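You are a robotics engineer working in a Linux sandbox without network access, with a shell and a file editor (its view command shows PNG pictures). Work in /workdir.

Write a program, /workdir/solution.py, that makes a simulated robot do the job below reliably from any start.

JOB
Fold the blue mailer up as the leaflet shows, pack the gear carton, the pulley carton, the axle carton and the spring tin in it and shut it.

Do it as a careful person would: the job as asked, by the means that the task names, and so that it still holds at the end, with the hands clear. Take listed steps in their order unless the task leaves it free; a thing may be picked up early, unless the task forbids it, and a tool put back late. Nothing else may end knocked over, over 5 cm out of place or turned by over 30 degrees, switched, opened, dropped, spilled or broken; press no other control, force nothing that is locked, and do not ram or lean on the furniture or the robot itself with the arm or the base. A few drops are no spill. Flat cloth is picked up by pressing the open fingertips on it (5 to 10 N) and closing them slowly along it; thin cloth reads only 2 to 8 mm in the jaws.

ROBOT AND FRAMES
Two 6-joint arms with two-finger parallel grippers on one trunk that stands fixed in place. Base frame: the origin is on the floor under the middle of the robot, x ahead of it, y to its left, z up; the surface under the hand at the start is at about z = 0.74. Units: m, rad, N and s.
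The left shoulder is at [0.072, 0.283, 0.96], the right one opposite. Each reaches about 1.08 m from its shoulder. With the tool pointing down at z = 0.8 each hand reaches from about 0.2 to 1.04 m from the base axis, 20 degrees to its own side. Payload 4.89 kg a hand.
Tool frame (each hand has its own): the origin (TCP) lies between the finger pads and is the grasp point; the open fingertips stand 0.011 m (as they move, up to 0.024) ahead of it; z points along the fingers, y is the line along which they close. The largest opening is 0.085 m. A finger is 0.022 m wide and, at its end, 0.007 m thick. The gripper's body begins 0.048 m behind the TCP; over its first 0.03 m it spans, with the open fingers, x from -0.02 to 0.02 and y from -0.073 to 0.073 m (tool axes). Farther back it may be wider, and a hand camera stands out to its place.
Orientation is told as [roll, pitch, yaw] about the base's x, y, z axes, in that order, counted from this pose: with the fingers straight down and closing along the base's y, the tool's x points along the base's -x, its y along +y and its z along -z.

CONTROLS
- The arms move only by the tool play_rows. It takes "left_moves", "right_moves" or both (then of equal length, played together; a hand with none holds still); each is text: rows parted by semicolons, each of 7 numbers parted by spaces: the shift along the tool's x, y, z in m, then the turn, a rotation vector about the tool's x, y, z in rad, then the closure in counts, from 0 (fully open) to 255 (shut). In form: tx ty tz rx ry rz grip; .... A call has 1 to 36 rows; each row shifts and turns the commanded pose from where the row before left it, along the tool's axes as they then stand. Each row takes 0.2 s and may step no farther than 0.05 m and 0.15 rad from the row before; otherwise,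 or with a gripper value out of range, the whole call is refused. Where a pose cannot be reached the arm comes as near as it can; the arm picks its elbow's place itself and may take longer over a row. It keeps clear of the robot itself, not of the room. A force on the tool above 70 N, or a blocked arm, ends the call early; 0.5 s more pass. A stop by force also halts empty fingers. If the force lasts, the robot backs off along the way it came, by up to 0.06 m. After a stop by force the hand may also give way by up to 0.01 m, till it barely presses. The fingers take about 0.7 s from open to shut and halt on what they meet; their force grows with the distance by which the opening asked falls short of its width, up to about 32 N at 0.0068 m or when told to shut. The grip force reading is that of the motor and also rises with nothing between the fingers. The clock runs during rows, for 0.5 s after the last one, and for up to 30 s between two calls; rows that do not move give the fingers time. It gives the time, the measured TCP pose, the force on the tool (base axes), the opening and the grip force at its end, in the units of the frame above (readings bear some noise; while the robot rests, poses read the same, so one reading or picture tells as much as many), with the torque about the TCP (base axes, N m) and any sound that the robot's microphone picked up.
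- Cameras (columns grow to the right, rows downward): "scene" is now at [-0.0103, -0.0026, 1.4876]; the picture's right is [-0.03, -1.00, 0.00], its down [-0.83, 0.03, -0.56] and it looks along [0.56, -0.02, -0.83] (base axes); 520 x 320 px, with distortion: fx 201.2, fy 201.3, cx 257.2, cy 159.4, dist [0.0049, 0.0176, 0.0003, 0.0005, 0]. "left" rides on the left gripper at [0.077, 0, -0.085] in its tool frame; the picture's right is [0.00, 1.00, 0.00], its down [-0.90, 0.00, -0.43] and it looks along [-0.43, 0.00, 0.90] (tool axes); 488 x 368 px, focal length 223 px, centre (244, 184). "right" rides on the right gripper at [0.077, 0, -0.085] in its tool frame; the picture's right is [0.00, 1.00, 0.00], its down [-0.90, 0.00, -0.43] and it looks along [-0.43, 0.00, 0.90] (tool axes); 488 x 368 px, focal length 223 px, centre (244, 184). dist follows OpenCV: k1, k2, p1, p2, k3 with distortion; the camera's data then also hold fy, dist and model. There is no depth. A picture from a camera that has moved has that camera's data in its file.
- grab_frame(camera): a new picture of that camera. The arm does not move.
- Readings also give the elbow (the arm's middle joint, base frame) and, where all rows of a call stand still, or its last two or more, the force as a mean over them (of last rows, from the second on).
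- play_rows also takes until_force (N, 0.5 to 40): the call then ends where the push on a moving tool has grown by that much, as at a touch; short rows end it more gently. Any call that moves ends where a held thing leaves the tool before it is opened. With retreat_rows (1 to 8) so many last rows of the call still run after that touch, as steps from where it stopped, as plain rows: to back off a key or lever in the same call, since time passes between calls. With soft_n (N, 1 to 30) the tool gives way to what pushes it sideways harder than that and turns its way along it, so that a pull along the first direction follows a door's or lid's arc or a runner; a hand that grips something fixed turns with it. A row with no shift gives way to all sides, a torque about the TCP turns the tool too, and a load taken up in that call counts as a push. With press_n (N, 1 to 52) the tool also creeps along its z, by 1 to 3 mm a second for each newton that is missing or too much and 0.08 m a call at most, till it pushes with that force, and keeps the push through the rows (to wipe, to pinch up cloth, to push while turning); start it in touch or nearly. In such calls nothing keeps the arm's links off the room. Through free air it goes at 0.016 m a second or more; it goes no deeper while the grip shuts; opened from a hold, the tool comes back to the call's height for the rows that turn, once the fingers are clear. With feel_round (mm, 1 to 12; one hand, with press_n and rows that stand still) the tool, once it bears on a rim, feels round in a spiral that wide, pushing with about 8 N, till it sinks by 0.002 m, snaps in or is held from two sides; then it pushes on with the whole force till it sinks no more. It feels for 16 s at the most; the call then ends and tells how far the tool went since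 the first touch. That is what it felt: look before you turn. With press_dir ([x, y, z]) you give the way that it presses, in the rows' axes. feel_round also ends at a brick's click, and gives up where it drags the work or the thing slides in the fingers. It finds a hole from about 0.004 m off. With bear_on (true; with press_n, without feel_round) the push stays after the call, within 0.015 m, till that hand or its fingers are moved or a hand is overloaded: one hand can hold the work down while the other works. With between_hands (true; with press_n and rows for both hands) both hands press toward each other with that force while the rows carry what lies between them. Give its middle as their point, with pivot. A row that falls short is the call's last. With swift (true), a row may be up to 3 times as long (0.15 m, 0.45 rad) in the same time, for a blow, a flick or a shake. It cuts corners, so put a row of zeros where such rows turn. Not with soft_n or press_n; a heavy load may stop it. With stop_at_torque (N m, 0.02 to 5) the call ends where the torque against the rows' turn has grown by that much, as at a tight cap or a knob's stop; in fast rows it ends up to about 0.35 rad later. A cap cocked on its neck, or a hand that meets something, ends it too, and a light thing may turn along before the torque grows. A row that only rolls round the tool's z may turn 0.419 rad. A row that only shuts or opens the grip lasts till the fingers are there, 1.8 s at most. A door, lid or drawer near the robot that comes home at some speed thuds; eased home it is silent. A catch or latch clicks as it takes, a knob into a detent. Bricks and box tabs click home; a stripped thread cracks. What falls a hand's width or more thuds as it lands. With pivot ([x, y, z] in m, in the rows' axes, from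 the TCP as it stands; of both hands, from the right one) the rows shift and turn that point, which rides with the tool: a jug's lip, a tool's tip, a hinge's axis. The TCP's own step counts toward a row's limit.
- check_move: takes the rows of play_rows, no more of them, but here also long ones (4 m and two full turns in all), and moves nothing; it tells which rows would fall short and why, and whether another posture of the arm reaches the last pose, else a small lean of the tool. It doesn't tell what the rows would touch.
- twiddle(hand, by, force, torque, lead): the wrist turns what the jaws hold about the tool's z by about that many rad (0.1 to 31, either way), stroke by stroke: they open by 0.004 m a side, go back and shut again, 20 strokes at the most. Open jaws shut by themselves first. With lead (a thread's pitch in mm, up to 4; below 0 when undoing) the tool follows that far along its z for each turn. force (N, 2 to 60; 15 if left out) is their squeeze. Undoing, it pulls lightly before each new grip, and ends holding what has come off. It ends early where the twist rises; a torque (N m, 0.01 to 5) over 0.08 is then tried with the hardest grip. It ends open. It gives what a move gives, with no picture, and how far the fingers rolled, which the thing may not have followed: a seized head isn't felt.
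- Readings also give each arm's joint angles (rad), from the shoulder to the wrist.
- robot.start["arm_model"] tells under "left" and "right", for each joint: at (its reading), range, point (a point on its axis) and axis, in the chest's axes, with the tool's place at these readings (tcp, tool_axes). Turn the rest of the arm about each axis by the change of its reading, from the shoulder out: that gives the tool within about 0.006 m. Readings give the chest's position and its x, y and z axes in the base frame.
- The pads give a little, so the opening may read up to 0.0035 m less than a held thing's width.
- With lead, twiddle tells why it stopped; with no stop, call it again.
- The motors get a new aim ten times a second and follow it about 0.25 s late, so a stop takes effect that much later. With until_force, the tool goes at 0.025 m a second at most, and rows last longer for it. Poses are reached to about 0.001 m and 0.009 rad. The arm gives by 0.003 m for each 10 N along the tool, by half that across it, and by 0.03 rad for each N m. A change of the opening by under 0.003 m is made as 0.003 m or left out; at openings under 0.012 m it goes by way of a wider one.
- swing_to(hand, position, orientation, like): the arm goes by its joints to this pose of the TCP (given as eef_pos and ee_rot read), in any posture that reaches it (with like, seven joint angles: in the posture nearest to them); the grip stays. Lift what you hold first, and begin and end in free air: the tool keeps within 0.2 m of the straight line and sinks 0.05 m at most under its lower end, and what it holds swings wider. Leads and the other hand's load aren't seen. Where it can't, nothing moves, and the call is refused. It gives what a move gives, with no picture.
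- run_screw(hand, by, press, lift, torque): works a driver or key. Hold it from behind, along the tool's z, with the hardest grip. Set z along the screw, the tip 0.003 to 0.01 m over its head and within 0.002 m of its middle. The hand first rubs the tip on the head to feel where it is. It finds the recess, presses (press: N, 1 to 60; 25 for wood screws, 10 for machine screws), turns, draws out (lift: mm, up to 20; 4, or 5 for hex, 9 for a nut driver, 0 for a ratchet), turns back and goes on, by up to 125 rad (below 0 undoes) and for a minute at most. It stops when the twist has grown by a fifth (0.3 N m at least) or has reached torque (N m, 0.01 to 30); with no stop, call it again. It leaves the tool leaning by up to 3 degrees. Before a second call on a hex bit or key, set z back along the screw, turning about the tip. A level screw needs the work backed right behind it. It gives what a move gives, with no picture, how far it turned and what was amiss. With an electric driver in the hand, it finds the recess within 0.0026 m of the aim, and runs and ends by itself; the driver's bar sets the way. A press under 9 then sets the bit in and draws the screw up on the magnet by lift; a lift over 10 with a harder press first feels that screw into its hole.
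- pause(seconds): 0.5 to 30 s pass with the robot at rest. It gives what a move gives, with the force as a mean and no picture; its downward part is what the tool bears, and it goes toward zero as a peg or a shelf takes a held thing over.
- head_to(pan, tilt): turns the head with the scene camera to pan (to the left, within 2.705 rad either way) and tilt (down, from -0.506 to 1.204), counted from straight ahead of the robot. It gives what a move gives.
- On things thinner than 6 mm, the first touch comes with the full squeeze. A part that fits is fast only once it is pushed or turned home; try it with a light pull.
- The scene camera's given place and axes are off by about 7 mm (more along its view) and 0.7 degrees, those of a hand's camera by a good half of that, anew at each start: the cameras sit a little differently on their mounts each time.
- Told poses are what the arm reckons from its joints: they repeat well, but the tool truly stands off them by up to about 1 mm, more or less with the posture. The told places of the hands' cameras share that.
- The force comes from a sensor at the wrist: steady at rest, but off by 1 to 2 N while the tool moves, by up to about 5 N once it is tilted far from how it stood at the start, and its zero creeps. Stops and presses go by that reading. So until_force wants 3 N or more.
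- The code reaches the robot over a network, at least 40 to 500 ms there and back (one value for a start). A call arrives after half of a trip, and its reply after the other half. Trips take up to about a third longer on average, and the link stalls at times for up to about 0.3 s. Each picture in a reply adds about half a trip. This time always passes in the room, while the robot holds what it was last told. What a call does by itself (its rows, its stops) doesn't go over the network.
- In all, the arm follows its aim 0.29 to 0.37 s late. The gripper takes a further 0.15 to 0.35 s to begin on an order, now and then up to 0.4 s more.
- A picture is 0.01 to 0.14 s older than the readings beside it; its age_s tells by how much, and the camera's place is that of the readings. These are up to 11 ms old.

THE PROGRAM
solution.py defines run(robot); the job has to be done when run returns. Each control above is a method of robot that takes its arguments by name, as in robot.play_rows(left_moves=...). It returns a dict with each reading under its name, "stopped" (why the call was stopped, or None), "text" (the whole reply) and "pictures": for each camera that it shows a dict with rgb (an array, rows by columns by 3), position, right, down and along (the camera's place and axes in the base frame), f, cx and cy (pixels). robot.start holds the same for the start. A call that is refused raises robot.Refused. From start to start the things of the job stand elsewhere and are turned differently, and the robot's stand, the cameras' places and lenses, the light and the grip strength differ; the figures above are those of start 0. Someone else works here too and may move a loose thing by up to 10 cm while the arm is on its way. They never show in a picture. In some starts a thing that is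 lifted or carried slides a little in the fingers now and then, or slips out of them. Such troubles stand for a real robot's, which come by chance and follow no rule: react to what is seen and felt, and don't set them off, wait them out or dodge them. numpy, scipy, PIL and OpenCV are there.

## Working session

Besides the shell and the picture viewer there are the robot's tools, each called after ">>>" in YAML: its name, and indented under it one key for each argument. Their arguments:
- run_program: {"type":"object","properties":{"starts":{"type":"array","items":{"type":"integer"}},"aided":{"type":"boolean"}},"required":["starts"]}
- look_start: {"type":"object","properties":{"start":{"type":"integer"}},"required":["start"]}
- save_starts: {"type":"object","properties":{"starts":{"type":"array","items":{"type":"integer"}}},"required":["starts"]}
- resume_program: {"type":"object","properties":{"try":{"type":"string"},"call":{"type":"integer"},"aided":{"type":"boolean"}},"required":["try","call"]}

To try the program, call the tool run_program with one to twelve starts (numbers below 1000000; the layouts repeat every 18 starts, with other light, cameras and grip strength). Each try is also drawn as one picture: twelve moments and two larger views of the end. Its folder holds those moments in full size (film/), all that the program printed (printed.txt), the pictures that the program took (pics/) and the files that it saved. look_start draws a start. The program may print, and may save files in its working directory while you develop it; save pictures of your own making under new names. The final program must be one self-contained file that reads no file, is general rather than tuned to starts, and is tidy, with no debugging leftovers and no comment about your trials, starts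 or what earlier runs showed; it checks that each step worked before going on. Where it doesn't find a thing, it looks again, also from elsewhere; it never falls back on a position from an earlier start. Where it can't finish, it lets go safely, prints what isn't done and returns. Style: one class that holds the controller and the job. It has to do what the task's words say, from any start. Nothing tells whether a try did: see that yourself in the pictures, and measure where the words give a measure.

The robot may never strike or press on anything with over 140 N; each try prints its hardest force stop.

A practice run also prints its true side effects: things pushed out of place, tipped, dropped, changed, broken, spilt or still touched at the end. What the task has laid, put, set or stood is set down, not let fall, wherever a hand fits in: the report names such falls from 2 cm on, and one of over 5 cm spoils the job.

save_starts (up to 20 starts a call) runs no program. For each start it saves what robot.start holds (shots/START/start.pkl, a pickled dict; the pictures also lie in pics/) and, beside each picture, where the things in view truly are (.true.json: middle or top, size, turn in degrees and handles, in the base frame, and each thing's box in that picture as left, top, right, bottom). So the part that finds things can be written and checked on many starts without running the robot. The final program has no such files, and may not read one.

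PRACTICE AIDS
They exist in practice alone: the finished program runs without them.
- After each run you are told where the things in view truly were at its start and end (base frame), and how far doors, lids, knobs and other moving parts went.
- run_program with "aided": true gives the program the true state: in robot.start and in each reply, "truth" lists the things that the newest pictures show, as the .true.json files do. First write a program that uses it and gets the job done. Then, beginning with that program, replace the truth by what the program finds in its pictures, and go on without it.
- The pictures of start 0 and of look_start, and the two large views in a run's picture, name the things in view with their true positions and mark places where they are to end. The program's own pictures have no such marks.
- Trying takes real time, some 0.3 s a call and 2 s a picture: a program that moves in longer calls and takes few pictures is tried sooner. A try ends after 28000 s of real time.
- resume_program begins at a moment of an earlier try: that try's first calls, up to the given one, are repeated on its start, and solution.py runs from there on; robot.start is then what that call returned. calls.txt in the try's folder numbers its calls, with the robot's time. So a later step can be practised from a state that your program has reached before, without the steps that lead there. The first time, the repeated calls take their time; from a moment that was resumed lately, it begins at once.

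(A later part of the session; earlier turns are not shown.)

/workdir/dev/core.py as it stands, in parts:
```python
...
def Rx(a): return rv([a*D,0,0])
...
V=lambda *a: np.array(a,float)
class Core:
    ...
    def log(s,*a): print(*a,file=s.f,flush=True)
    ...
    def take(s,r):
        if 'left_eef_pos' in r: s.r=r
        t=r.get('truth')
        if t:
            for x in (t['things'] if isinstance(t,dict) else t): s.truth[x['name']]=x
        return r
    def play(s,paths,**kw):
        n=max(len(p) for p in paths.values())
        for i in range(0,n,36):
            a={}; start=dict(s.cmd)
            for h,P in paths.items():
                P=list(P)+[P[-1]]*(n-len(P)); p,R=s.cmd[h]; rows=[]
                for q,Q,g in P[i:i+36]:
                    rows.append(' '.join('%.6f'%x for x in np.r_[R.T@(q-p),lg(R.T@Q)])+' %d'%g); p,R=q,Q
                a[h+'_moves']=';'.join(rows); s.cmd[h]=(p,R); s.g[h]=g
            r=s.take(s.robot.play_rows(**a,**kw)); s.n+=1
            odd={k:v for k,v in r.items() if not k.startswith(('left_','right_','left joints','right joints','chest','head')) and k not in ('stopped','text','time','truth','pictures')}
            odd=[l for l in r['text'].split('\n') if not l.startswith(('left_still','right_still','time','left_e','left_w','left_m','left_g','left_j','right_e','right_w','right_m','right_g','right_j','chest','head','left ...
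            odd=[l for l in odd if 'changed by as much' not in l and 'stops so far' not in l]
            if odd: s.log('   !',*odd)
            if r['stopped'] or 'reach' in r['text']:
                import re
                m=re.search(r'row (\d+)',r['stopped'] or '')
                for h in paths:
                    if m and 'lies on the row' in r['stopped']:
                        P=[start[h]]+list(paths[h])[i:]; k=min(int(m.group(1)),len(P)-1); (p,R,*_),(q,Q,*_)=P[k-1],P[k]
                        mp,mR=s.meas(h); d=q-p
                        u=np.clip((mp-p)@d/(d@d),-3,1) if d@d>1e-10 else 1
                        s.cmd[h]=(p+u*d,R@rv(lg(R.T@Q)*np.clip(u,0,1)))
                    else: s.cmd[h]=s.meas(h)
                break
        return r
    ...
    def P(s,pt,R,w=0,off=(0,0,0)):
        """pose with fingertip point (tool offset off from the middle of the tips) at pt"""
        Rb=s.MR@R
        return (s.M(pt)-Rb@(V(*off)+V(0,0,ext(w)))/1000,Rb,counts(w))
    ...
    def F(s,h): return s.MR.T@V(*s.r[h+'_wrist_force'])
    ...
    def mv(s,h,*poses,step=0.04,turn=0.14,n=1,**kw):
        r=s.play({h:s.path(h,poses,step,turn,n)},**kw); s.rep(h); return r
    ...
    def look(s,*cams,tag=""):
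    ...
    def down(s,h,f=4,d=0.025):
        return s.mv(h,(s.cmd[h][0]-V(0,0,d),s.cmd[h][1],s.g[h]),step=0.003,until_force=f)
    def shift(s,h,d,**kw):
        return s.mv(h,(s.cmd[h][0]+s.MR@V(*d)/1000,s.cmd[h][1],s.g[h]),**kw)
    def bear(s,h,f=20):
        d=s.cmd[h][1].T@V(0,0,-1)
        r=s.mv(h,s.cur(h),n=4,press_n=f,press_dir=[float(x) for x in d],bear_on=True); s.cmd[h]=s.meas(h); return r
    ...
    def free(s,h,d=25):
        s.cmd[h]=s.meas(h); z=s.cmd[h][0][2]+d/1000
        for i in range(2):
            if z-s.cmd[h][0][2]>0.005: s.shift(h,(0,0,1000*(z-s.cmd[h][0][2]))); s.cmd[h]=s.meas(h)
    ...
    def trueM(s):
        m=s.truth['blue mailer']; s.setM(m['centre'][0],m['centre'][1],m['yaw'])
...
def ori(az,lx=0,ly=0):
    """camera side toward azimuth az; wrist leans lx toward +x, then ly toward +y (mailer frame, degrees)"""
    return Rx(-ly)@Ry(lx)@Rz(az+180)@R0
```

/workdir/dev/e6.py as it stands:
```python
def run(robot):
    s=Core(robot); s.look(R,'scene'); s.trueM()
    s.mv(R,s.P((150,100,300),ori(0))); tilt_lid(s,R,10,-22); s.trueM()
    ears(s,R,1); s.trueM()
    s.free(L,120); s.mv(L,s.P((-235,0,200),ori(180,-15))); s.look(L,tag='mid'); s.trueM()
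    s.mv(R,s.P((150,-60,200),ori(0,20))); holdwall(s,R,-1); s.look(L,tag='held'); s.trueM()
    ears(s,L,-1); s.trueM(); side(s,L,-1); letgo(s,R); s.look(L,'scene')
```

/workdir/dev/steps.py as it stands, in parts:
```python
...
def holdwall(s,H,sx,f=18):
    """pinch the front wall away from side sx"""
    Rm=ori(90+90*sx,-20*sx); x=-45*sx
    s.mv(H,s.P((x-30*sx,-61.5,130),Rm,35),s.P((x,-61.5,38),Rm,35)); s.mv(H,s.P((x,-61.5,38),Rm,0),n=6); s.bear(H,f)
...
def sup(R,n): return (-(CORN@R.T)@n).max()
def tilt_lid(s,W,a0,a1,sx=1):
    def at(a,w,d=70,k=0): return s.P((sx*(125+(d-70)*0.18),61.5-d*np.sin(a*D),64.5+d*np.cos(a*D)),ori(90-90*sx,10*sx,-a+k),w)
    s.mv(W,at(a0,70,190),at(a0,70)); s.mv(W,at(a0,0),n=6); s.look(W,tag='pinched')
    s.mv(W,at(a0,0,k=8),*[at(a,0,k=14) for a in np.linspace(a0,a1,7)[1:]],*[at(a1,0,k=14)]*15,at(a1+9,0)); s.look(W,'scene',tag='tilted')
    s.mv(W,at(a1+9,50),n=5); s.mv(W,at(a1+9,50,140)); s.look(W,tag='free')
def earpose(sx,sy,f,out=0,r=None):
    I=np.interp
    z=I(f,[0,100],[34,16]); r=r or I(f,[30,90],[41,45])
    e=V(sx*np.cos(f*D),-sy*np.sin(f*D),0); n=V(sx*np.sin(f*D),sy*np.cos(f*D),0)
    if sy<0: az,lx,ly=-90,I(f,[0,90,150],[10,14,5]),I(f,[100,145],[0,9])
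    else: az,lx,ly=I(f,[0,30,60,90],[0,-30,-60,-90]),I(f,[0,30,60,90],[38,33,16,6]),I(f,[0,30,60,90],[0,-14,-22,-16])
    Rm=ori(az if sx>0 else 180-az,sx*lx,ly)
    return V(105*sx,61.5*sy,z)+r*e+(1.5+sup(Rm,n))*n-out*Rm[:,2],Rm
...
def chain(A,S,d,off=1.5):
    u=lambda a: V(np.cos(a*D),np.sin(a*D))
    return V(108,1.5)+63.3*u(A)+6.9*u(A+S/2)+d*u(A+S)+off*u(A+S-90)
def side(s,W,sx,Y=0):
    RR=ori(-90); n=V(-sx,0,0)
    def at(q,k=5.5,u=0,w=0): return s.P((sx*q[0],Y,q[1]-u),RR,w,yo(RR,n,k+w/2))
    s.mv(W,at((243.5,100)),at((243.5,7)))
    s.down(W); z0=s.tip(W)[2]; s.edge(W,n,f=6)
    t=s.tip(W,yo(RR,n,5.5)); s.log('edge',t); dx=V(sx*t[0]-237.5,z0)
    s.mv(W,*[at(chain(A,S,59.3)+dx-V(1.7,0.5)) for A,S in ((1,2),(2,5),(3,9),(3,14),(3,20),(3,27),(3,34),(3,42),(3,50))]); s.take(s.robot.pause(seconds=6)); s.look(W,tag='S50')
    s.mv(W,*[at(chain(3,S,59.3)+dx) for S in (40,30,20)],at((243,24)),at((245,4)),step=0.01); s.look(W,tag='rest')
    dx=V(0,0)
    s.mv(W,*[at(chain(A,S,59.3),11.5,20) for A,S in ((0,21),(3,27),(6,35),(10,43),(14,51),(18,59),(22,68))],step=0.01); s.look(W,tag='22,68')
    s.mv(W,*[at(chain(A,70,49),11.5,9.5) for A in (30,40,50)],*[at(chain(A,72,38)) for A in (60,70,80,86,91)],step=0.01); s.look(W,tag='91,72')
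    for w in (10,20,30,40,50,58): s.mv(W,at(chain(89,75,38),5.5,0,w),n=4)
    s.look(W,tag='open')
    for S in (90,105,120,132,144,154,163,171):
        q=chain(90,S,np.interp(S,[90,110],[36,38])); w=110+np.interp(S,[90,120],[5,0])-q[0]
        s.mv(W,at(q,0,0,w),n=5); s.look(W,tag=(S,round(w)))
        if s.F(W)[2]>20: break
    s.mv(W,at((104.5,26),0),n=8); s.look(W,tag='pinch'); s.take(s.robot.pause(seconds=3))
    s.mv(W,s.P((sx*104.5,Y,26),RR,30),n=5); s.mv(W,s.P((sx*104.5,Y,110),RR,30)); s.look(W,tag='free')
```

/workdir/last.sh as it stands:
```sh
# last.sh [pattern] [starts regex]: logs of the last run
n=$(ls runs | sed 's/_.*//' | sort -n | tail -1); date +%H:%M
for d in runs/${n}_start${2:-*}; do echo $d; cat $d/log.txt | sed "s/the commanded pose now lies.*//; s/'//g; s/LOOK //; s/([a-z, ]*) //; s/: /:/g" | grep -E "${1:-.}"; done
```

>>> resume_program:
  try: "026_start10"
  call: 55
  aided: true

```text
start 10: the program ran to its end; ended at 292 s after 95 calls; force stops 0; side effects: none; picture: runs/028_start10/film.png
truly, at the start (base frame, m): blue mailer middle [0.585, -0.127, 0.741], turned -53.0 degrees; gear carton middle [0.314, -0.01, 0.749], turned 73.0 degrees; blue mailer inside top [0.589, -0.124, 0.743], turned -53.0 degrees; pulley carton middle [0.357, 0.105, 0.749], turned -82.0 degrees; axle carton middle [0.559, 0.129, 0.748], turned -146.0 degrees; spring tin middle [0.44, 0.225, 0.749], turned -146.0 degrees; blue mailer front wall middle [0.512, -0.183, 0.741], turned to 0.0 degrees (shut 90.0, open 0.0); blue mailer right front ear middle [0.593, -0.288, 0.741], turned to -0.0 degrees (shut 90.0, open 0.0); blue mailer left front ear middle [0.432, -0.077, 0.741], turned to -0.0 degrees (shut 90.0, open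 0.0); blue mailer right outer wall middle [0.671, -0.238, 0.741], turned to 0.0 degrees (shut 90.0, open 0.0); blue mailer left outer wall middle [0.5, -0.016, 0.741], turned to 0.0 degrees (shut 90.0, open 0.0); blue mailer back wall middle [0.659, -0.07, 0.741], turned to -0.0 degrees (shut 90.0, open 0.0); blue mailer left lid wing middle [0.66, 0.081, 0.741], turned to 0.0 degrees (shut 90.0, open 0.0); blue mailer right wall top middle [0.692, -0.266, 0.741], turned to 0.0 degrees (shut 90.0, open 0.0); blue mailer left wall top middle [0.479, 0.012, 0.741], turned to 0.0 degrees (shut 90.0, open 0.0); blue mailer left back ear middle [0.578, 0.034, 0.741], turned to 0.0 degrees (shut 90.0, open 0.0)
truly, at the end (base frame, m): blue mailer middle [0.589, -0.125, 0.741], turned -52.0 degrees; gear carton middle [0.314, -0.01, 0.749], turned 73.0 degrees; blue mailer inside top [0.593, -0.123, 0.743], turned -52.0 degrees; pulley carton middle [0.412, 0.117, 0.749], turned -100.0 degrees; axle carton middle [0.559, 0.129, 0.748], turned -146.0 degrees; spring tin middle [0.44, 0.225, 0.749], turned -146.0 degrees; blue mailer left inner wall middle [0.518, -0.033, 0.811], turned to 44.3 degrees (shut 90.0, open 0.0); blue mailer left lid wing middle [0.58, 0.02, 0.863], turned to 0.1 degrees (shut 90.0, open 0.0); blue mailer left wall top middle [0.5, -0.01, 0.794], turned to 58.2 degrees (shut 90.0, open 0.0); blue mailer left back ear middle [0.553, -0.019, 0.774], turned to 87.1 degrees (shut 90.0, open 0.0); blue mailer left front ear middle [0.498, -0.063, 0.772], turned to 89.1 degrees (shut 90.0, open 0.0); blue mailer left outer wall middle [0.511, -0.024, 0.766], turned to 51.8 degrees (shut 90.0, open 0.0); blue mailer lid middle [0.654, -0.075, 0.862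], turned to -10.1 degrees (shut 90.0, open 0.0); blue mailer front wall middle [0.541, -0.163, 0.773], turned to 89.4 degrees (shut 90.0, open 0.0); blue mailer right front ear middle [0.627, -0.229, 0.772], turned to 90.2 degrees (shut 90.0, open 0.0); blue mailer back wall middle [0.64, -0.086, 0.773], turned to 85.5 degrees (shut 90.0, open 0.0)
truly, parts that move: blue mailer front wall turns from 90 (shut) to 0 (open) degrees: 0 at the start, 0 to 90.2 on the way, 89.4 at the end; blue mailer right front ear turns from 90 (shut) to 0 (open) degrees: -0 at the start, -23.3 to 152.9 on the way, 90.2 at the end; blue mailer left front ear turns from 90 (shut) to 0 (open) degrees: -0 at the start, -23.3 to 151.3 on the way, 89.1 at the end; blue mailer right outer wall turns from 90 (shut) to 0 (open) degrees: 0 at the start, 0 to 0.5 on the way, 0.1 at the end; blue mailer left outer wall turns from 90 (shut) to 0 (open) degrees: 0 at the start, -2.7 to 90.4 on the way, 51.8 at the end; blue mailer back wall turns from 90 (shut) to 0 (open) degrees: -0 at the start, -0 to 91.3 on the way, 85.5 at the end; blue mailer left lid wing turns from 90 (shut) to 0 (open) degrees: 0 at the start, 0 to 0.1 on the way, 0.1 at the end; blue mailer right wall top turns from 90 (shut) to 0 (open) degrees: 0 at the start, -0.1 to 1.2 on the way, 1.1 at the end
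```

```bash
cd /workdir; sh last.sh | cut -c1-160 | grep -E "\{|!|#6[5-9]|#[78]" | sed 's/fw:[89][0-9.]*, //; s/rfe:[0-9.]*, //; s/, rbe:[0-9.]*//'
```

```text
#2  {lbe:-17.1, lfe:-23.3, bw:91.3, l:13.5} @589 -124 2 y-52 t0
#6 pinched {low:-2.7, lbe:-17.1, lfe:-23.3-17.1, l:11.7} @0 0 4 y-52 t0
#7 r 125.2 77.5 131.6 e 0.0 0.3 -1.1 F -0.9 -1.0 -1.4 w3 o 0 -2 43
#9 tilted {lfe:-23.3, lbe:-17.1-17.1, l:-5.2} @1 -6 5 y-53 t1
#12 free {lfe:-23.3, lbe:-17.1, l:-7.9-17.1} @1 -6 2 y-53 t0
#14 ear0 {rbe:-17.1, lfe:-23.3, lbe:-17.1, bw:83.3} @0 0 2 y-53 t0
#16 152 {rbe:150.5, bw:85.0, lbe:-17.1, lfe:-23.2, rfe:-23.2} @0 0 2 y-53 t0
#18 free {lfe:-23.2, lbe:-17.1, rfe:-23.2} @0 0 2 y-53 t0
#20 ear0 {rfe:-23.2, lfe:-23.2, lbe:-17.0} @0 0 2 y-53 t0
#22 152 {rbe:88.6, lbe:-17.0, lfe:-23.2, bw:83.3} @-0 3 2 y-52 t0
#24 free {lbe:-17.0, lfe:-23.2} @-0 3 2 y-52 t0
#28 mid {rbe:88.6, l:-10.0, bw:83.3} @0 0 1 y-52 t0
#33 held {rbe:88.6, bw:82.5, l:-10.1, lfe:-23.2} @-0 1 2 y-52 t0
#35 ear0 {lbe:-17.0, bw:83.1} @1 1 2 y-52 t0
#37 152 {lbe:147.6, bw:84.7, lfe:-23.2, l:-10.1} @1 1 2 y-52 t0
#39 free {lfe:-23.2, lbe:87.1} @1 1 2 y-52 t0
#41 ear0 {lfe:-23.2, bw:83.2, lbe:87.1} @1 1 2 y-52 t0
#43 152 {lfe:151.1, lbe:87.1, bw:83.2} @1 1 2 y-52 t0
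#45 free {lfe:89.1, lbe:87.1, bw:83.2} @1 1 2 y-52 t0
#51 S50 {liw:19.0, lwt:29.3, low:2.7, lfe:89.1, lbe:87.1, bw:83.2} @1 -1 1 y-52 t0
#53 rest {liw:6.2, lwt:12.1, bw:83.2, lfe:89.1} @1 -1 2 y-52 t0
#55 22,68 {liw:21.0, lwt:52.2, low:17.2, lbe:87.1, lfe:89.1} @1 0 1 y-52 t0
#57 91,72 {liw:18.2, lwt:57.2, low:85.4, lbe:88.7, lfe:89.3, l:-10.1} @1 0 1 y-52 t0
#64 open {lwt:55.0, liw:15.7, low:88.8, lbe:89.3, lfe:89.5} @1 0 1 y-52 t0
#65 l -91.1 0.4 70.3 e -0.0 0.5 -0.8 F -1.2 -0.4 2.0 w47 o 0 -1 18
#66 (90, 48) {lwt:67.9, liw:18.2, low:90.4, lbe:90.0, lfe:90.0} @1 0 1 y-52 t0
#67 l -89.0 0.8 61.1 e 0.2 1.0 0.1 F -0.2 -1.1 2.8 w48 o -0 -1 19
#68 (105, 47) {lwt:78.4, liw:20.4, low:90.4, lfe:90.0, lbe:90.0, bw:83.6} @1 0 1 y-52 t0
#69 l -88.6 0.2 50.6 e 0.5 0.3 0.1 F 0.4 -0.3 3.4 w42 o -0 -1 18
#70 (120, 42) {lwt:89.4, liw:23.9, low:90.4, lfe:89.9, lbe:90.0, bw:84.4} @1 0 1 y-52 t0
   ! stopped in row 5 (left hand):the held thing left the tool; the commanded pose is now the measured one
#71* l -90.6 0.3 45.1 e 0.0 0.0 0.0 F 1.5 0.6 1.5 w38 o -0 -1 18
#72 (132, 38) {lwt:94.3, liw:29.4, low:90.0, lfe:89.6, lbe:89.6, bw:85.1} @1 0 1 y-52 t0
#73 l -93.6 0.0 37.8 e 0.3 -0.0 0.8 F 1.3 0.2 4.0 w32 o -1 -1 18
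#74 (144, 32) {lwt:99.0, liw:39.4, low:90.3, lfe:89.9, lbe:89.9, bw:85.9} @1 0 1 y-52 t0
   ! stopped in row 5 (left hand):the held thing left the tool; the commanded pose is now the measured one
#75* l -95.6 -0.1 33.8 e 0.0 0.0 0.0 F 2.8 0.5 1.2 w28 o -0 -1 18
#76 (154, 27) {lwt:99.0, liw:48.7, low:90.3, lfe:89.8, lbe:89.8, bw:86.1} @1 1 1 y-52 t0
   ! stopped in row 5 (left hand):the held thing left the tool; the commanded pose is now the measured one
#77* l -98.8 0.2 30.6 e 0.0 0.0 0.0 F 2.4 0.9 1.3 w22 o -1 -1 18
#78 (163, 21) {lwt:99.0, liw:59.9, low:90.2, lfe:89.8, lbe:89.8, bw:86.1} @1 1 1 y-52 t0
#79 l -99.8 -0.3 30.7 e 1.9 -0.2 2.6 F 2.8 0.3 6.6 w20 o -1 -0 18
#80 (171, 16) {lwt:97.7, liw:63.4, low:89.1, lfe:89.5, lbe:89.5, bw:86.1} @1 1 1 y-52 t0
#81 l -100.5 0.1 31.1 e 3.5 0.1 5.2 F 5.3 0.2 12.4 w18 o -1 -0 18
#82 pinch {lwt:89.3, liw:75.0, low:89.0, lfe:89.5, lbe:89.4, bw:86.0} @1 1 1 y-52 t0
#83 l -104.2 -1.1 26.5 e 0.3 -1.0 0.4 F 2.0 -0.3 0.2 w31 o -1 -1 18
#84 l -104.2 -0.4 110.1 e 0.3 -0.4 0.0 F 0.2 -0.8 0.3 w30 o -1 -0 16
#85 free {liw:44.3, lwt:58.2, lbe:87.1, lfe:89.1, low:51.8} @0 0 2 y-52 t0
#86 r 44.7 -62.5 31.1 e -0.9 -0.8 -5.9 F -0.8 0.5 0.2 w30 o -0 -0 0
#87 r 45.0 -62.5 151.1 e 0.3 0.0 0.0 F -1.0 0.5 -0.5 w30 o 0 -0 0
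#89  {liw:44.3, lwt:58.2, lbe:87.1, lfe:89.1, low:51.8, l:-10.1, bw:85.5} @0 0 1 y-52 t0
```

```bash
cd /workdir; ls runs/028_start10/pics | grep png | tail -14 | tr '\n' ' '; python3 - <<'E'
import cv2,glob,numpy as np
fs=sorted(glob.glob('/workdir/runs/028_start10/pics/*left.png'))[-7:]
ims=[]
for f in [fs[0],fs[2],fs[4],fs[5]]:
    im=cv2.imread(f)[::-1,::-1][30:260,130:360]; im=(255*(im/255.)**0.6).astype(np.uint8); ims.append(cv2.resize(im,None,fx=1.9,fy=1.9,interpolation=cv2.INTER_CUBIC))
cv2.imwrite('/workdir/tmp/a.png',np.hstack(ims))
E
```

```text
146_left.png 154_left.png 156_left.png 158_left.png 161_left.png 163_left.png 165_left.png 167_left.png 169_left.png 171_left.png 174_left.png 178_left.png 181_left.png 182_scene.png 
```

View /workdir/tmp/a.png

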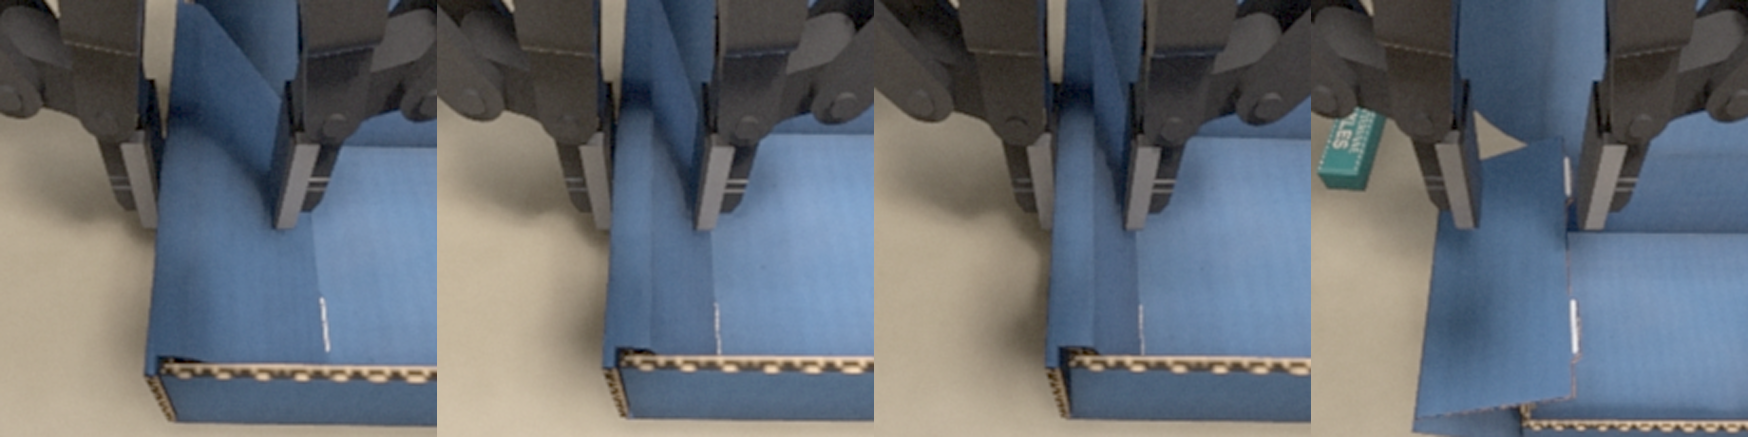

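```bash
cd /workdir
python3 - <<'E'
s=open('dev/steps.py').read()
i=s.index('def tilt_lid(s'); j=s.index('def earpose(')
s=s[:i]+'''def tilt_lid(s,W,l0,sx=1):
    def at(b,l,w=0,k=0,d=70):
        a=b+l-90
        return s.P((sx*(125+(d-70)*0.18),61.5+63*np.cos(b*D)-d*np.sin(a*D),1.5+63*np.sin(b*D)+d*np.cos(a*D)),ori(90-90*sx,10*sx,-a+k),w)
    s.mv(W,at(90,l0,70,d=190),at(90,l0,70,d=71)); s.mv(W,at(90,l0,0,d=71),n=6); s.look(W,tag='pinched')
    s.mv(W,at(85,l0-8,k=8),at(85,-5,k=9),*[at(85,-13,k=10)]*10,step=0.01); s.look(W,'scene',tag='tilted')
    s.mv(W,at(90,-3),at(99,2,k=3),at(99,2,k=3),at(99,2,k=3),step=0.01); s.look(W,'scene',tag='square')
    s.mv(W,at(90,0),step=0.01); s.mv(W,at(90,0,50),n=5); s.mv(W,at(90,0,50,d=140)); s.look(W,'scene',tag='free')
'''+s[j:]
s=s.replace("return V(108,1.5)+63.3*u(A)+6.9*u(A+S/2)","return V(108,1.5)+63.3*u(A)+6.9*u(A+min(0.7*S,97))")
s=s.replace("dx=V(sx*t[0]-237.5,z0)","dx=V(sx*t[0]-239.7,z0)").replace("S,59.3)","S,61.5)").replace("chain(A,70,49)","chain(A,70,51)").replace("chain(A,72,38)","chain(A,72,40)").replace("at((243,24)),at((245,4))","at((245,24)),at((247,4))").replace("at((243.5,100)),at((243.5,7))","at((245,100)),at((245,7))")
i=s.index("    for w in (10,20"); 
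s=s[:i]+'''    for w in (10,20,30,40,50,60,70): s.mv(W,at(chain(89,76,40+w*0.17),0,0,w) if w>10 else at(chain(89,75,40),5.5,0,w),n=4)
    s.look(W,tag='open')
    def step(q,w,n=5):
        for k in range(3):
            if not s.mv(W,at(q,0,0,w),n=n)['stopped']: break
    for S in (90,105,120,132,144,152,159):
        q=chain(90,S,52); w=110+np.interp(S,[90,120],[5,0])-q[0]
        step(q,w); s.look(W,tag=(S,round(w)))
        if s.F(W)[2]>20: break
    for w in (22,17,12): step((109.8-w,15.5),w); s.look(W,tag=w)
    step((104.5,15.5),0,8); s.look(W,tag='pinch'); s.log(s.r['text'][-300:])
    step((104.5,12),0,8); s.look(W,tag='down')
    s.mv(W,s.P((sx*104.5,Y,14),RR,30),n=5); s.mv(W,s.P((sx*104.5,Y,110),RR,30)); s.look(W,tag='free')
'''
open('dev/steps.py','w').write(s)
s=open('dev/e6.py').read().replace('10,-22','12')
open('dev/e6.py','w').write(s)
E
cat dev/core.py dev/steps.py dev/e6.py > solution.py
```

```text
(no output)
```

>>> resume_program:
  try: "026_start10"
  call: 55
  aided: true

```text
start 10: the program ran to its end; ended at 312 s after 112 calls; force stops 0; side effects: none; picture: runs/029_start10/film.png
truly, at the start (base frame, m): blue mailer middle [0.585, -0.127, 0.741], turned -53.0 degrees; gear carton middle [0.314, -0.01, 0.749], turned 73.0 degrees; blue mailer inside top [0.589, -0.124, 0.743], turned -53.0 degrees; pulley carton middle [0.357, 0.105, 0.749], turned -82.0 degrees; axle carton middle [0.559, 0.129, 0.748], turned -146.0 degrees; spring tin middle [0.44, 0.225, 0.749], turned -146.0 degrees; blue mailer front wall middle [0.512, -0.183, 0.741], turned to 0.0 degrees (shut 90.0, open 0.0); blue mailer right front ear middle [0.593, -0.288, 0.741], turned to -0.0 degrees (shut 90.0, open 0.0); blue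 mailer left front ear middle [0.432, -0.077, 0.741], turned to -0.0 degrees (shut 90.0, open 0.0); blue mailer right outer wall middle [0.671, -0.238, 0.741], turned to 0.0 degrees (shut 90.0, open 0.0); blue mailer left outer wall middle [0.5, -0.016, 0.741], turned to 0.0 degrees (shut 90.0, open 0.0); blue mailer back wall middle [0.659, -0.07, 0.741], turned to -0.0 degrees (shut 90.0, open 0.0); blue mailer left lid wing middle [0.66, 0.081, 0.741], turned to 0.0 degrees (shut 90.0, open 0.0); blue mailer right wall top middle [0.692, -0.266, 0.741], turned to 0.0 degrees (shut 90.0, open 0.0); blue mailer left wall top middle [0.479, 0.012, 0.741], turned to 0.0 degrees (shut 90.0, open 0.0); blue mailer left back ear middle [0.578, 0.034, 0.741], turned to 0.0 degrees (shut 90.0, open 0.0)
truly, at the end (base frame, m): blue mailer middle [0.591, -0.126, 0.741], turned -52.0 degrees; gear carton middle [0.314, -0.01, 0.749], turned 73.0 degrees; blue mailer inside top [0.594, -0.123, 0.743], turned -52.0 degrees; pulley carton middle [0.412, 0.118, 0.749], turned -99.0 degrees; axle carton middle [0.559, 0.129, 0.748], turned -146.0 degrees; spring tin middle [0.44, 0.225, 0.749], turned -146.0 degrees; blue mailer left wall top middle [0.526, -0.043, 0.805], turned to 78.0 degrees (shut 90.0, open 0.0); blue mailer left lid wing middle [0.572, 0.012, 0.865], turned to 0.1 degrees (shut 90.0, open 0.0); blue mailer left inner wall middle [0.529, -0.046, 0.775], turned to 101.2 degrees (shut 90.0, open 0.0); blue mailer left outer wall middle [0.524, -0.04, 0.773], turned to 89.7 degrees (shut 90.0, open 0.0); blue mailer left front ear middle [0.499, -0.064, 0.772], turned to 89.6 degrees (shut 90.0, open 0.0); blue mailer left back ear middle [0.555, -0.02,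 0.774], turned to 89.5 degrees (shut 90.0, open 0.0); blue mailer lid middle [0.646, -0.083, 0.864], turned to 0.4 degrees (shut 90.0, open 0.0); blue mailer front wall middle [0.542, -0.164, 0.773], turned to 89.6 degrees (shut 90.0, open 0.0); blue mailer tuck flap middle [0.65, -0.079, 0.952], turned to -0.0 degrees (shut 90.0, open 0.0); blue mailer right front ear middle [0.629, -0.23, 0.772], turned to 89.2 degrees (shut 90.0, open 0.0)
truly, parts that move: blue mailer front wall turns from 90 (shut) to 0 (open) degrees: 0 at the start, 0 to 89.9 on the way, 89.6 at the end; blue mailer right front ear turns from 90 (shut) to 0 (open) degrees: -0 at the start, -23.2 to 151.6 on the way, 89.2 at the end; blue mailer left front ear turns from 90 (shut) to 0 (open) degrees: -0 at the start, -23.3 to 152.7 on the way, 89.6 at the end; blue mailer right outer wall turns from 90 (shut) to 0 (open) degrees: 0 at the start, 0 to 0.5 on the way, 0.1 at the end; blue mailer left outer wall turns from 90 (shut) to 0 (open) degrees: 0 at the start, -4.2 to 90.4 on the way, 89.7 at the end; blue mailer back wall turns from 90 (shut) to 0 (open) degrees: -0 at the start, -0 to 91.3 on the way, 86 at the end; blue mailer left lid wing turns from 90 (shut) to 0 (open) degrees: 0 at the start, 0 to 0.1 on the way, 0.1 at the end; blue mailer right wall top turns from 90 (shut) to 0 (open) degrees: 0 at the start, 0 to 1.1 on the way, 1 at the end
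```

```bash
cd /workdir; sh last.sh | cut -c1-160 | grep -E "\{|!|#[7-9][0-9]|#[5-9] |^[a-z]" | sed -E 's/, [lr][fb]e:-?[0-9.]*//g; s/\{[lr][fb]e:-?[0-9.]*,? ?/{/' | grep -v "ear0\|152 {"
```

```text
runs/029_start10
#2  {bw:91.3, fw:88.2, l:13.5} @589 -124 2 y-52 t0
#5 r 124.1 47.7 132.4 e -1.0 0.8 -1.5 F -2.0 1.2 -1.4 w3 o -1 -0 44
#6 pinched {low:-3.2, l:12.9} @0 0 5 y-52 t0
#7 r 124.7 91.1 130.5 e -0.3 2.1 -0.1 F -3.8 3.2 -1.9 w3 o 0 -1 44
#9 tilted {liw:2.8, low:-4.2, l:-21.6, bw:85.4} @0 -3 7 y-53 t0
#12 square {} @1 -3 3 y-53 t0
#17 free {} @1 -3 2 y-53 t0
#23 free {} @-1 1 2 y-53 t0
#29 free {} @-1 2 2 y-52 t0
#33 mid {fw:86.7, bw:85.1} @0 0 1 y-52 t0
#38 held {fw:89.9, bw:84.2} @2 1 2 y-52 t0
#44 free {fw:89.8} @0 0 2 y-52 t0
#50 free {fw:89.7, bw:85.3} @0 0 2 y-52 t0
edge [-239.24     -0.0643   -0.7379]
#58 S50 {liw:17.5, fw:89.6, lwt:30.1, low:4.4} @1 1 1 y-52 t0
#60 rest {liw:4.8, fw:89.6, lwt:12.3, bw:85.3} @1 1 2 y-52 t0
#62 22,68 {liw:18.4, fw:89.6, lwt:56.3, low:17.2} @1 1 2 y-52 t0
#64 91,72 {liw:15.5, lwt:60.3, fw:89.6, low:86.7, bw:85.3} @1 1 1 y-52 t0
#70 l -84.6 -0.5 83.0 e 1.0 -0.6 -0.6 F 0.5 0.3 1.5 w60 o -1 -0 17
#71 l -88.4 -0.7 83.5 e 0.5 -0.7 -0.6 F 0.5 -0.4 1.4 w71 o -0 -1 18
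#72 open {liw:14.4, lwt:61.4, fw:89.6, low:89.5} @1 1 1 y-52 t0
#73 l -81.7 -0.4 68.4 e 0.8 -0.4 -0.8 F -0.8 -0.2 1.9 w64 o 0 -1 18
#74 (90, 65) {liw:15.7, lwt:73.1, fw:89.6, low:90.4, bw:85.3} @1 1 1 y-52 t0
#75 l -80.5 -0.2 53.5 e 1.2 -0.2 -1.2 F 0.2 0.3 2.1 w62 o -1 -0 17
#76 (105, 62) {liw:15.4, lwt:87.1, low:90.3, fw:89.6, bw:85.3} @1 1 1 y-52 t0
#77 l -82.0 -0.9 40.6 e 0.7 -0.8 -0.3 F -0.6 -0.1 2.7 w55 o -0 -0 18
#78 (120, 55) {liw:19.8, lwt:96.8, low:90.4, fw:89.6, bw:85.6} @1 1 1 y-52 t0
   ! stopped in row 5 (left hand):the held thing left the tool; the commanded pose is now the measured one
#79* l -85.2 -0.5 31.7 e 0.0 0.0 0.0 F 1.0 -0.2 1.1 w48 o -2 -1 18
#80 l -85.4 0.1 31.5 e 0.4 0.2 0.8 F 1.1 -0.1 2.6 w48 o -2 -1 18
#81 (132, 49) {liw:29.6, lwt:99.2, low:90.3, fw:89.7, bw:86.1} @1 1 1 y-52 t0
   ! stopped in row 5 (left hand):the held thing left the tool; the commanded pose is now the measured one
#82* l -89.5 0.2 23.4 e 0.0 0.0 0.0 F 0.8 -1.0 2.7 w41 o -2 -0 17
#83 l -89.4 -0.1 23.4 e 0.2 -0.0 0.5 F 1.0 -0.3 2.0 w41 o -2 -0 17
#84 (144, 41) {liw:42.2, low:90.3, lwt:99.1, fw:89.7, bw:86.1} @1 1 1 y-52 t0
   ! stopped in row 5 (left hand):the held thing left the tool; the commanded pose is now the measured one
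#85* l -92.6 0.2 19.4 e 0.0 0.0 0.0 F 1.4 0.7 2.1 w35 o -2 -0 18
#86 l -92.5 -0.0 19.4 e 0.2 -0.1 0.6 F 1.3 0.2 2.4 w35 o -2 -1 18
#87 (152, 35) {liw:50.4, low:90.3, lwt:98.9, fw:89.7, bw:86.1} @1 1 1 y-52 t0
   ! stopped in row 5 (left hand):the held thing left the tool; the commanded pose is now the measured one
#88* l -95.2 0.6 16.1 e 0.0 0.0 0.0 F 1.7 -0.9 1.9 w30 o -2 -0 18
#89 l -95.2 0.6 16.4 e 0.4 0.5 0.4 F 1.8 0.1 0.4 w30 o -2 -1 18
#90 (159, 29) {liw:57.8, low:90.1, lwt:98.7, fw:89.7, bw:86.1} @1 1 2 y-52 t0
#91 l -97.2 -0.5 16.0 e 1.5 -0.5 0.2 F 3.0 -1.2 0.4 w25 o -2 -0 18
#92 22 {liw:64.3, low:89.1, lwt:97.0, fw:89.6, bw:86.1} @1 1 2 y-52 t0
#93 l -99.5 -0.4 16.7 e 1.6 -0.5 1.0 F 6.4 -1.1 1.3 w21 o -2 -1 18
#94 17 {liw:82.1, low:89.0, lwt:84.4, fw:89.6, bw:86.0} @1 1 1 y-52 t0
#95 l -102.2 -0.4 17.5 e 1.5 -0.4 2.0 F 4.6 -0.0 3.9 w15 o -2 -1 18
#96 12 {liw:100.3, low:89.4, lwt:72.7, fw:89.6, bw:86.0} @1 1 1 y-52 t0
#97 l -104.9 -0.4 17.2 e -0.4 -0.6 1.8 F -1.6 -2.4 5.9 w9 o -2 0 18
#98 pinch {liw:110.1, low:90.0, lwt:69.9, fw:89.6, bw:86.0} @1 1 1 y-52 t0
es:[0.024, 0.499, 0.0, 1.892, 2.182, 1.286, -2.241]
right_elbow:[0.2629, -0.408, 1.333]
left joints allow a turn about the tools z of:[4.189, -1.745]
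chest position:[-0.0003, -0.0, 0.96]
chest axes:[[1.0, 0.0, 0.0005], [0.0, 1.0, -0.0001], [-0.0005, 0.0001, 1.0]]
head pan, tilt:[0.003, 1.009]
#99 l -104.9 -0.4 17.2 e -0.3 -0.5 5.3 F -3.1 -3.0 12.7 w9 o -1 0 17
#100 down {liw:110.1, low:90.0, lwt:70.0, fw:89.5, bw:86.0} @1 1 1 y-52 t0
#103 free {fw:89.6, lwt:77.9, liw:101.3, low:89.7} @1 1 2 y-52 t0
#107  {lwt:78.0, liw:101.2, low:89.7, fw:89.6} @1 1 1 y-52 t0
```

```bash
cd /workdir
cat >> dev/steps.py <<'E'
def seat(s,W,sx):
    RR=ori(-90)
    s.mv(W,s.P((sx*101,0,100),RR,0),s.P((sx*101,0,72),RR,0)); s.down(W)
    for i in range(3): s.shift(W,(0,0,-3.5),n=4); s.look(W,tag='seat')
    s.free(W,50); s.look(W,tag='seated')
def holdtop(s,H,sx,f=35):
    Rm=ori(90-90*sx,30*sx); off=(-5,0,0)
    s.mv(H,s.P((sx*135,-12,125),Rm,50,off),s.P((sx*109.5,-12,76),Rm,50,off)); s.down(H); s.bear(H,f)
def lidpt(l,x,u,m): return V(x,61.5-u*np.sin(l*D)-m*np.cos(l*D),64.5+u*np.cos(l*D)-m*np.sin(l*D))
def wing(s,W,sx,l=0,top=158):
    Rm=Rx(l)@ori(90+90*sx,62*sx); front=Rx(l)@V(0,-1,0); k=np.sign(Rm[:,1]@front); u=70
    def at(x,m,w,out=0):   # pad-side tip edge of the front finger
        return s.P(lidpt(l,sx*x,u,m)-out*Rm[:,2],Rm,w,(0,k*w/2,0))
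    FC=np.array([(a*x,k*y,-z) for x,y,z in ((11,0,0),(11,5.5,0)) for a in (1,-1)])
    def on(f,r,w):
        e=V(np.cos(f*D),np.sin(f*D)); o=V(np.sin(f*D),-np.cos(f*D)); n=V(sx*o[0],0,0)+o[1]*front
        q=V(97,0)+r*e+(1.5+(-(FC@Rm.T)@n).max())*o
        return at(q[0],q[1],w)
    s.mv(W,at(150,-22,60,70),at(147,-22,60)); s.look(W,tag='wing0')
    s.mv(W,at(147,-3,60),step=0.01); s.look(W,tag='behind')
    for f in (12,25,40):
        s.mv(W,at(97+53*np.cos(f*D)-6.5,53*np.sin(f*D)-7-9*np.sin(f*D),60),step=0.004); s.look(W,tag=f)
    s.mv(W,*[on(f,np.interp(f,[55,100],[42,42]),60) for f in (55,70,85,100)],step=0.01); s.look(W,tag=100)
    for f in (112,124,134,143,151,top):
        w=42*np.sin(f*D)+4.5+np.interp(f,[112,135],[6,1])
        for i in range(3):
            if not s.mv(W,on(f,42,w),n=5)['stopped']: break
        s.look(W,tag=(f,round(w)))
    s.take(s.robot.pause(seconds=6))
    for f,w in ((140,38),(120,50),(95,62)):
        for i in range(3):
            if not s.mv(W,on(f,42,w),n=4)['stopped']: break
    p=on(80,42,62); s.mv(W,p,(p[0]-0.08*p[1][:,2],p[1],p[2])); s.look(W,tag='free')
def tuck(s,W,az,l0=0,X=0):
    def at(l,t,k=0,w=0,d=40): return s.P(lidpt(l,X,119.7,0)+d*V(0,-np.sin((l+t)*D),np.cos((l+t)*D)),ori(az,0,-(l+t+k)),w)
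    s.mv(W,at(l0,0,0,70,110),at(l0,0,0,70)); s.mv(W,at(l0,0),n=6); s.mv(W,at(l0,0,8,0,37)); s.look(W,tag='pinched')
    for q in ((-3,12,14),(-12,28,10),(-30,50,6),(-48,72,4),(-62,88,3)): s.mv(W,at(*q,0,38),step=0.01); s.look(W,tag=q)
    s.take(s.robot.pause(seconds=6))
    s.mv(W,at(-48,70,0,0,38),at(-34,52,0,0,38),step=0.01); s.mv(W,at(-34,52,0,50,38),n=5); s.mv(W,at(-34,52,0,50,110)); s.look(W,'scene',tag='free')
E
python3 - <<'E'
s=open('/workdir/dev/core.py').read()
s=s.replace("            if odd: s.log('   !',*odd)\n","            if odd: s.log('   !',*[o[:90] for o in odd])\n            for l in r['text'].split('\\n'):\n                if 'click' in l or 'sound' in l: s.log('   SOUND',l[:150])\n")
open('/workdir/dev/core.py','w').write(s)
s=open('/workdir/dev/steps.py').read()
s=s.replace("; s.log(s.r['text'][-300:])","").replace("    step((104.5,12),0,8); s.look(W,tag='down')\n","")
open('/workdir/dev/steps.py','w').write(s)
E
cat > dev/e7.py <<'E'
def run(robot):
    s=Core(robot); s.look(L,'scene'); s.trueM()
    s.mv(R,s.P((200,-40,200),ori(-45)),s.P((240,0,150),ori(-90)))
    s.mv(L,s.P((-104,-30,150),ori(-90))); seat(s,L,-1)
    s.mv(L,s.P((-150,-60,200),ori(-135)),s.P((-150,-60,200),ori(180,-20))); holdwall(s,L,1); s.look(R,tag='held'); s.trueM()
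    side(s,R,1); s.trueM(); s.bear(L,35)
    s.mv(R,s.P((200,0,200),ori(-90)),s.P((220,60,220),ori(-135,20)),s.P((230,80,200),ori(180,50)))
    wing(s,R,1); s.look('scene')
E
cat dev/core.py dev/steps.py dev/e7.py > solution.py; tail -2 runs/029_start10/calls.txt
```

```text
166 311.8 s grab_frame
167 312.1 s grab_frame
```

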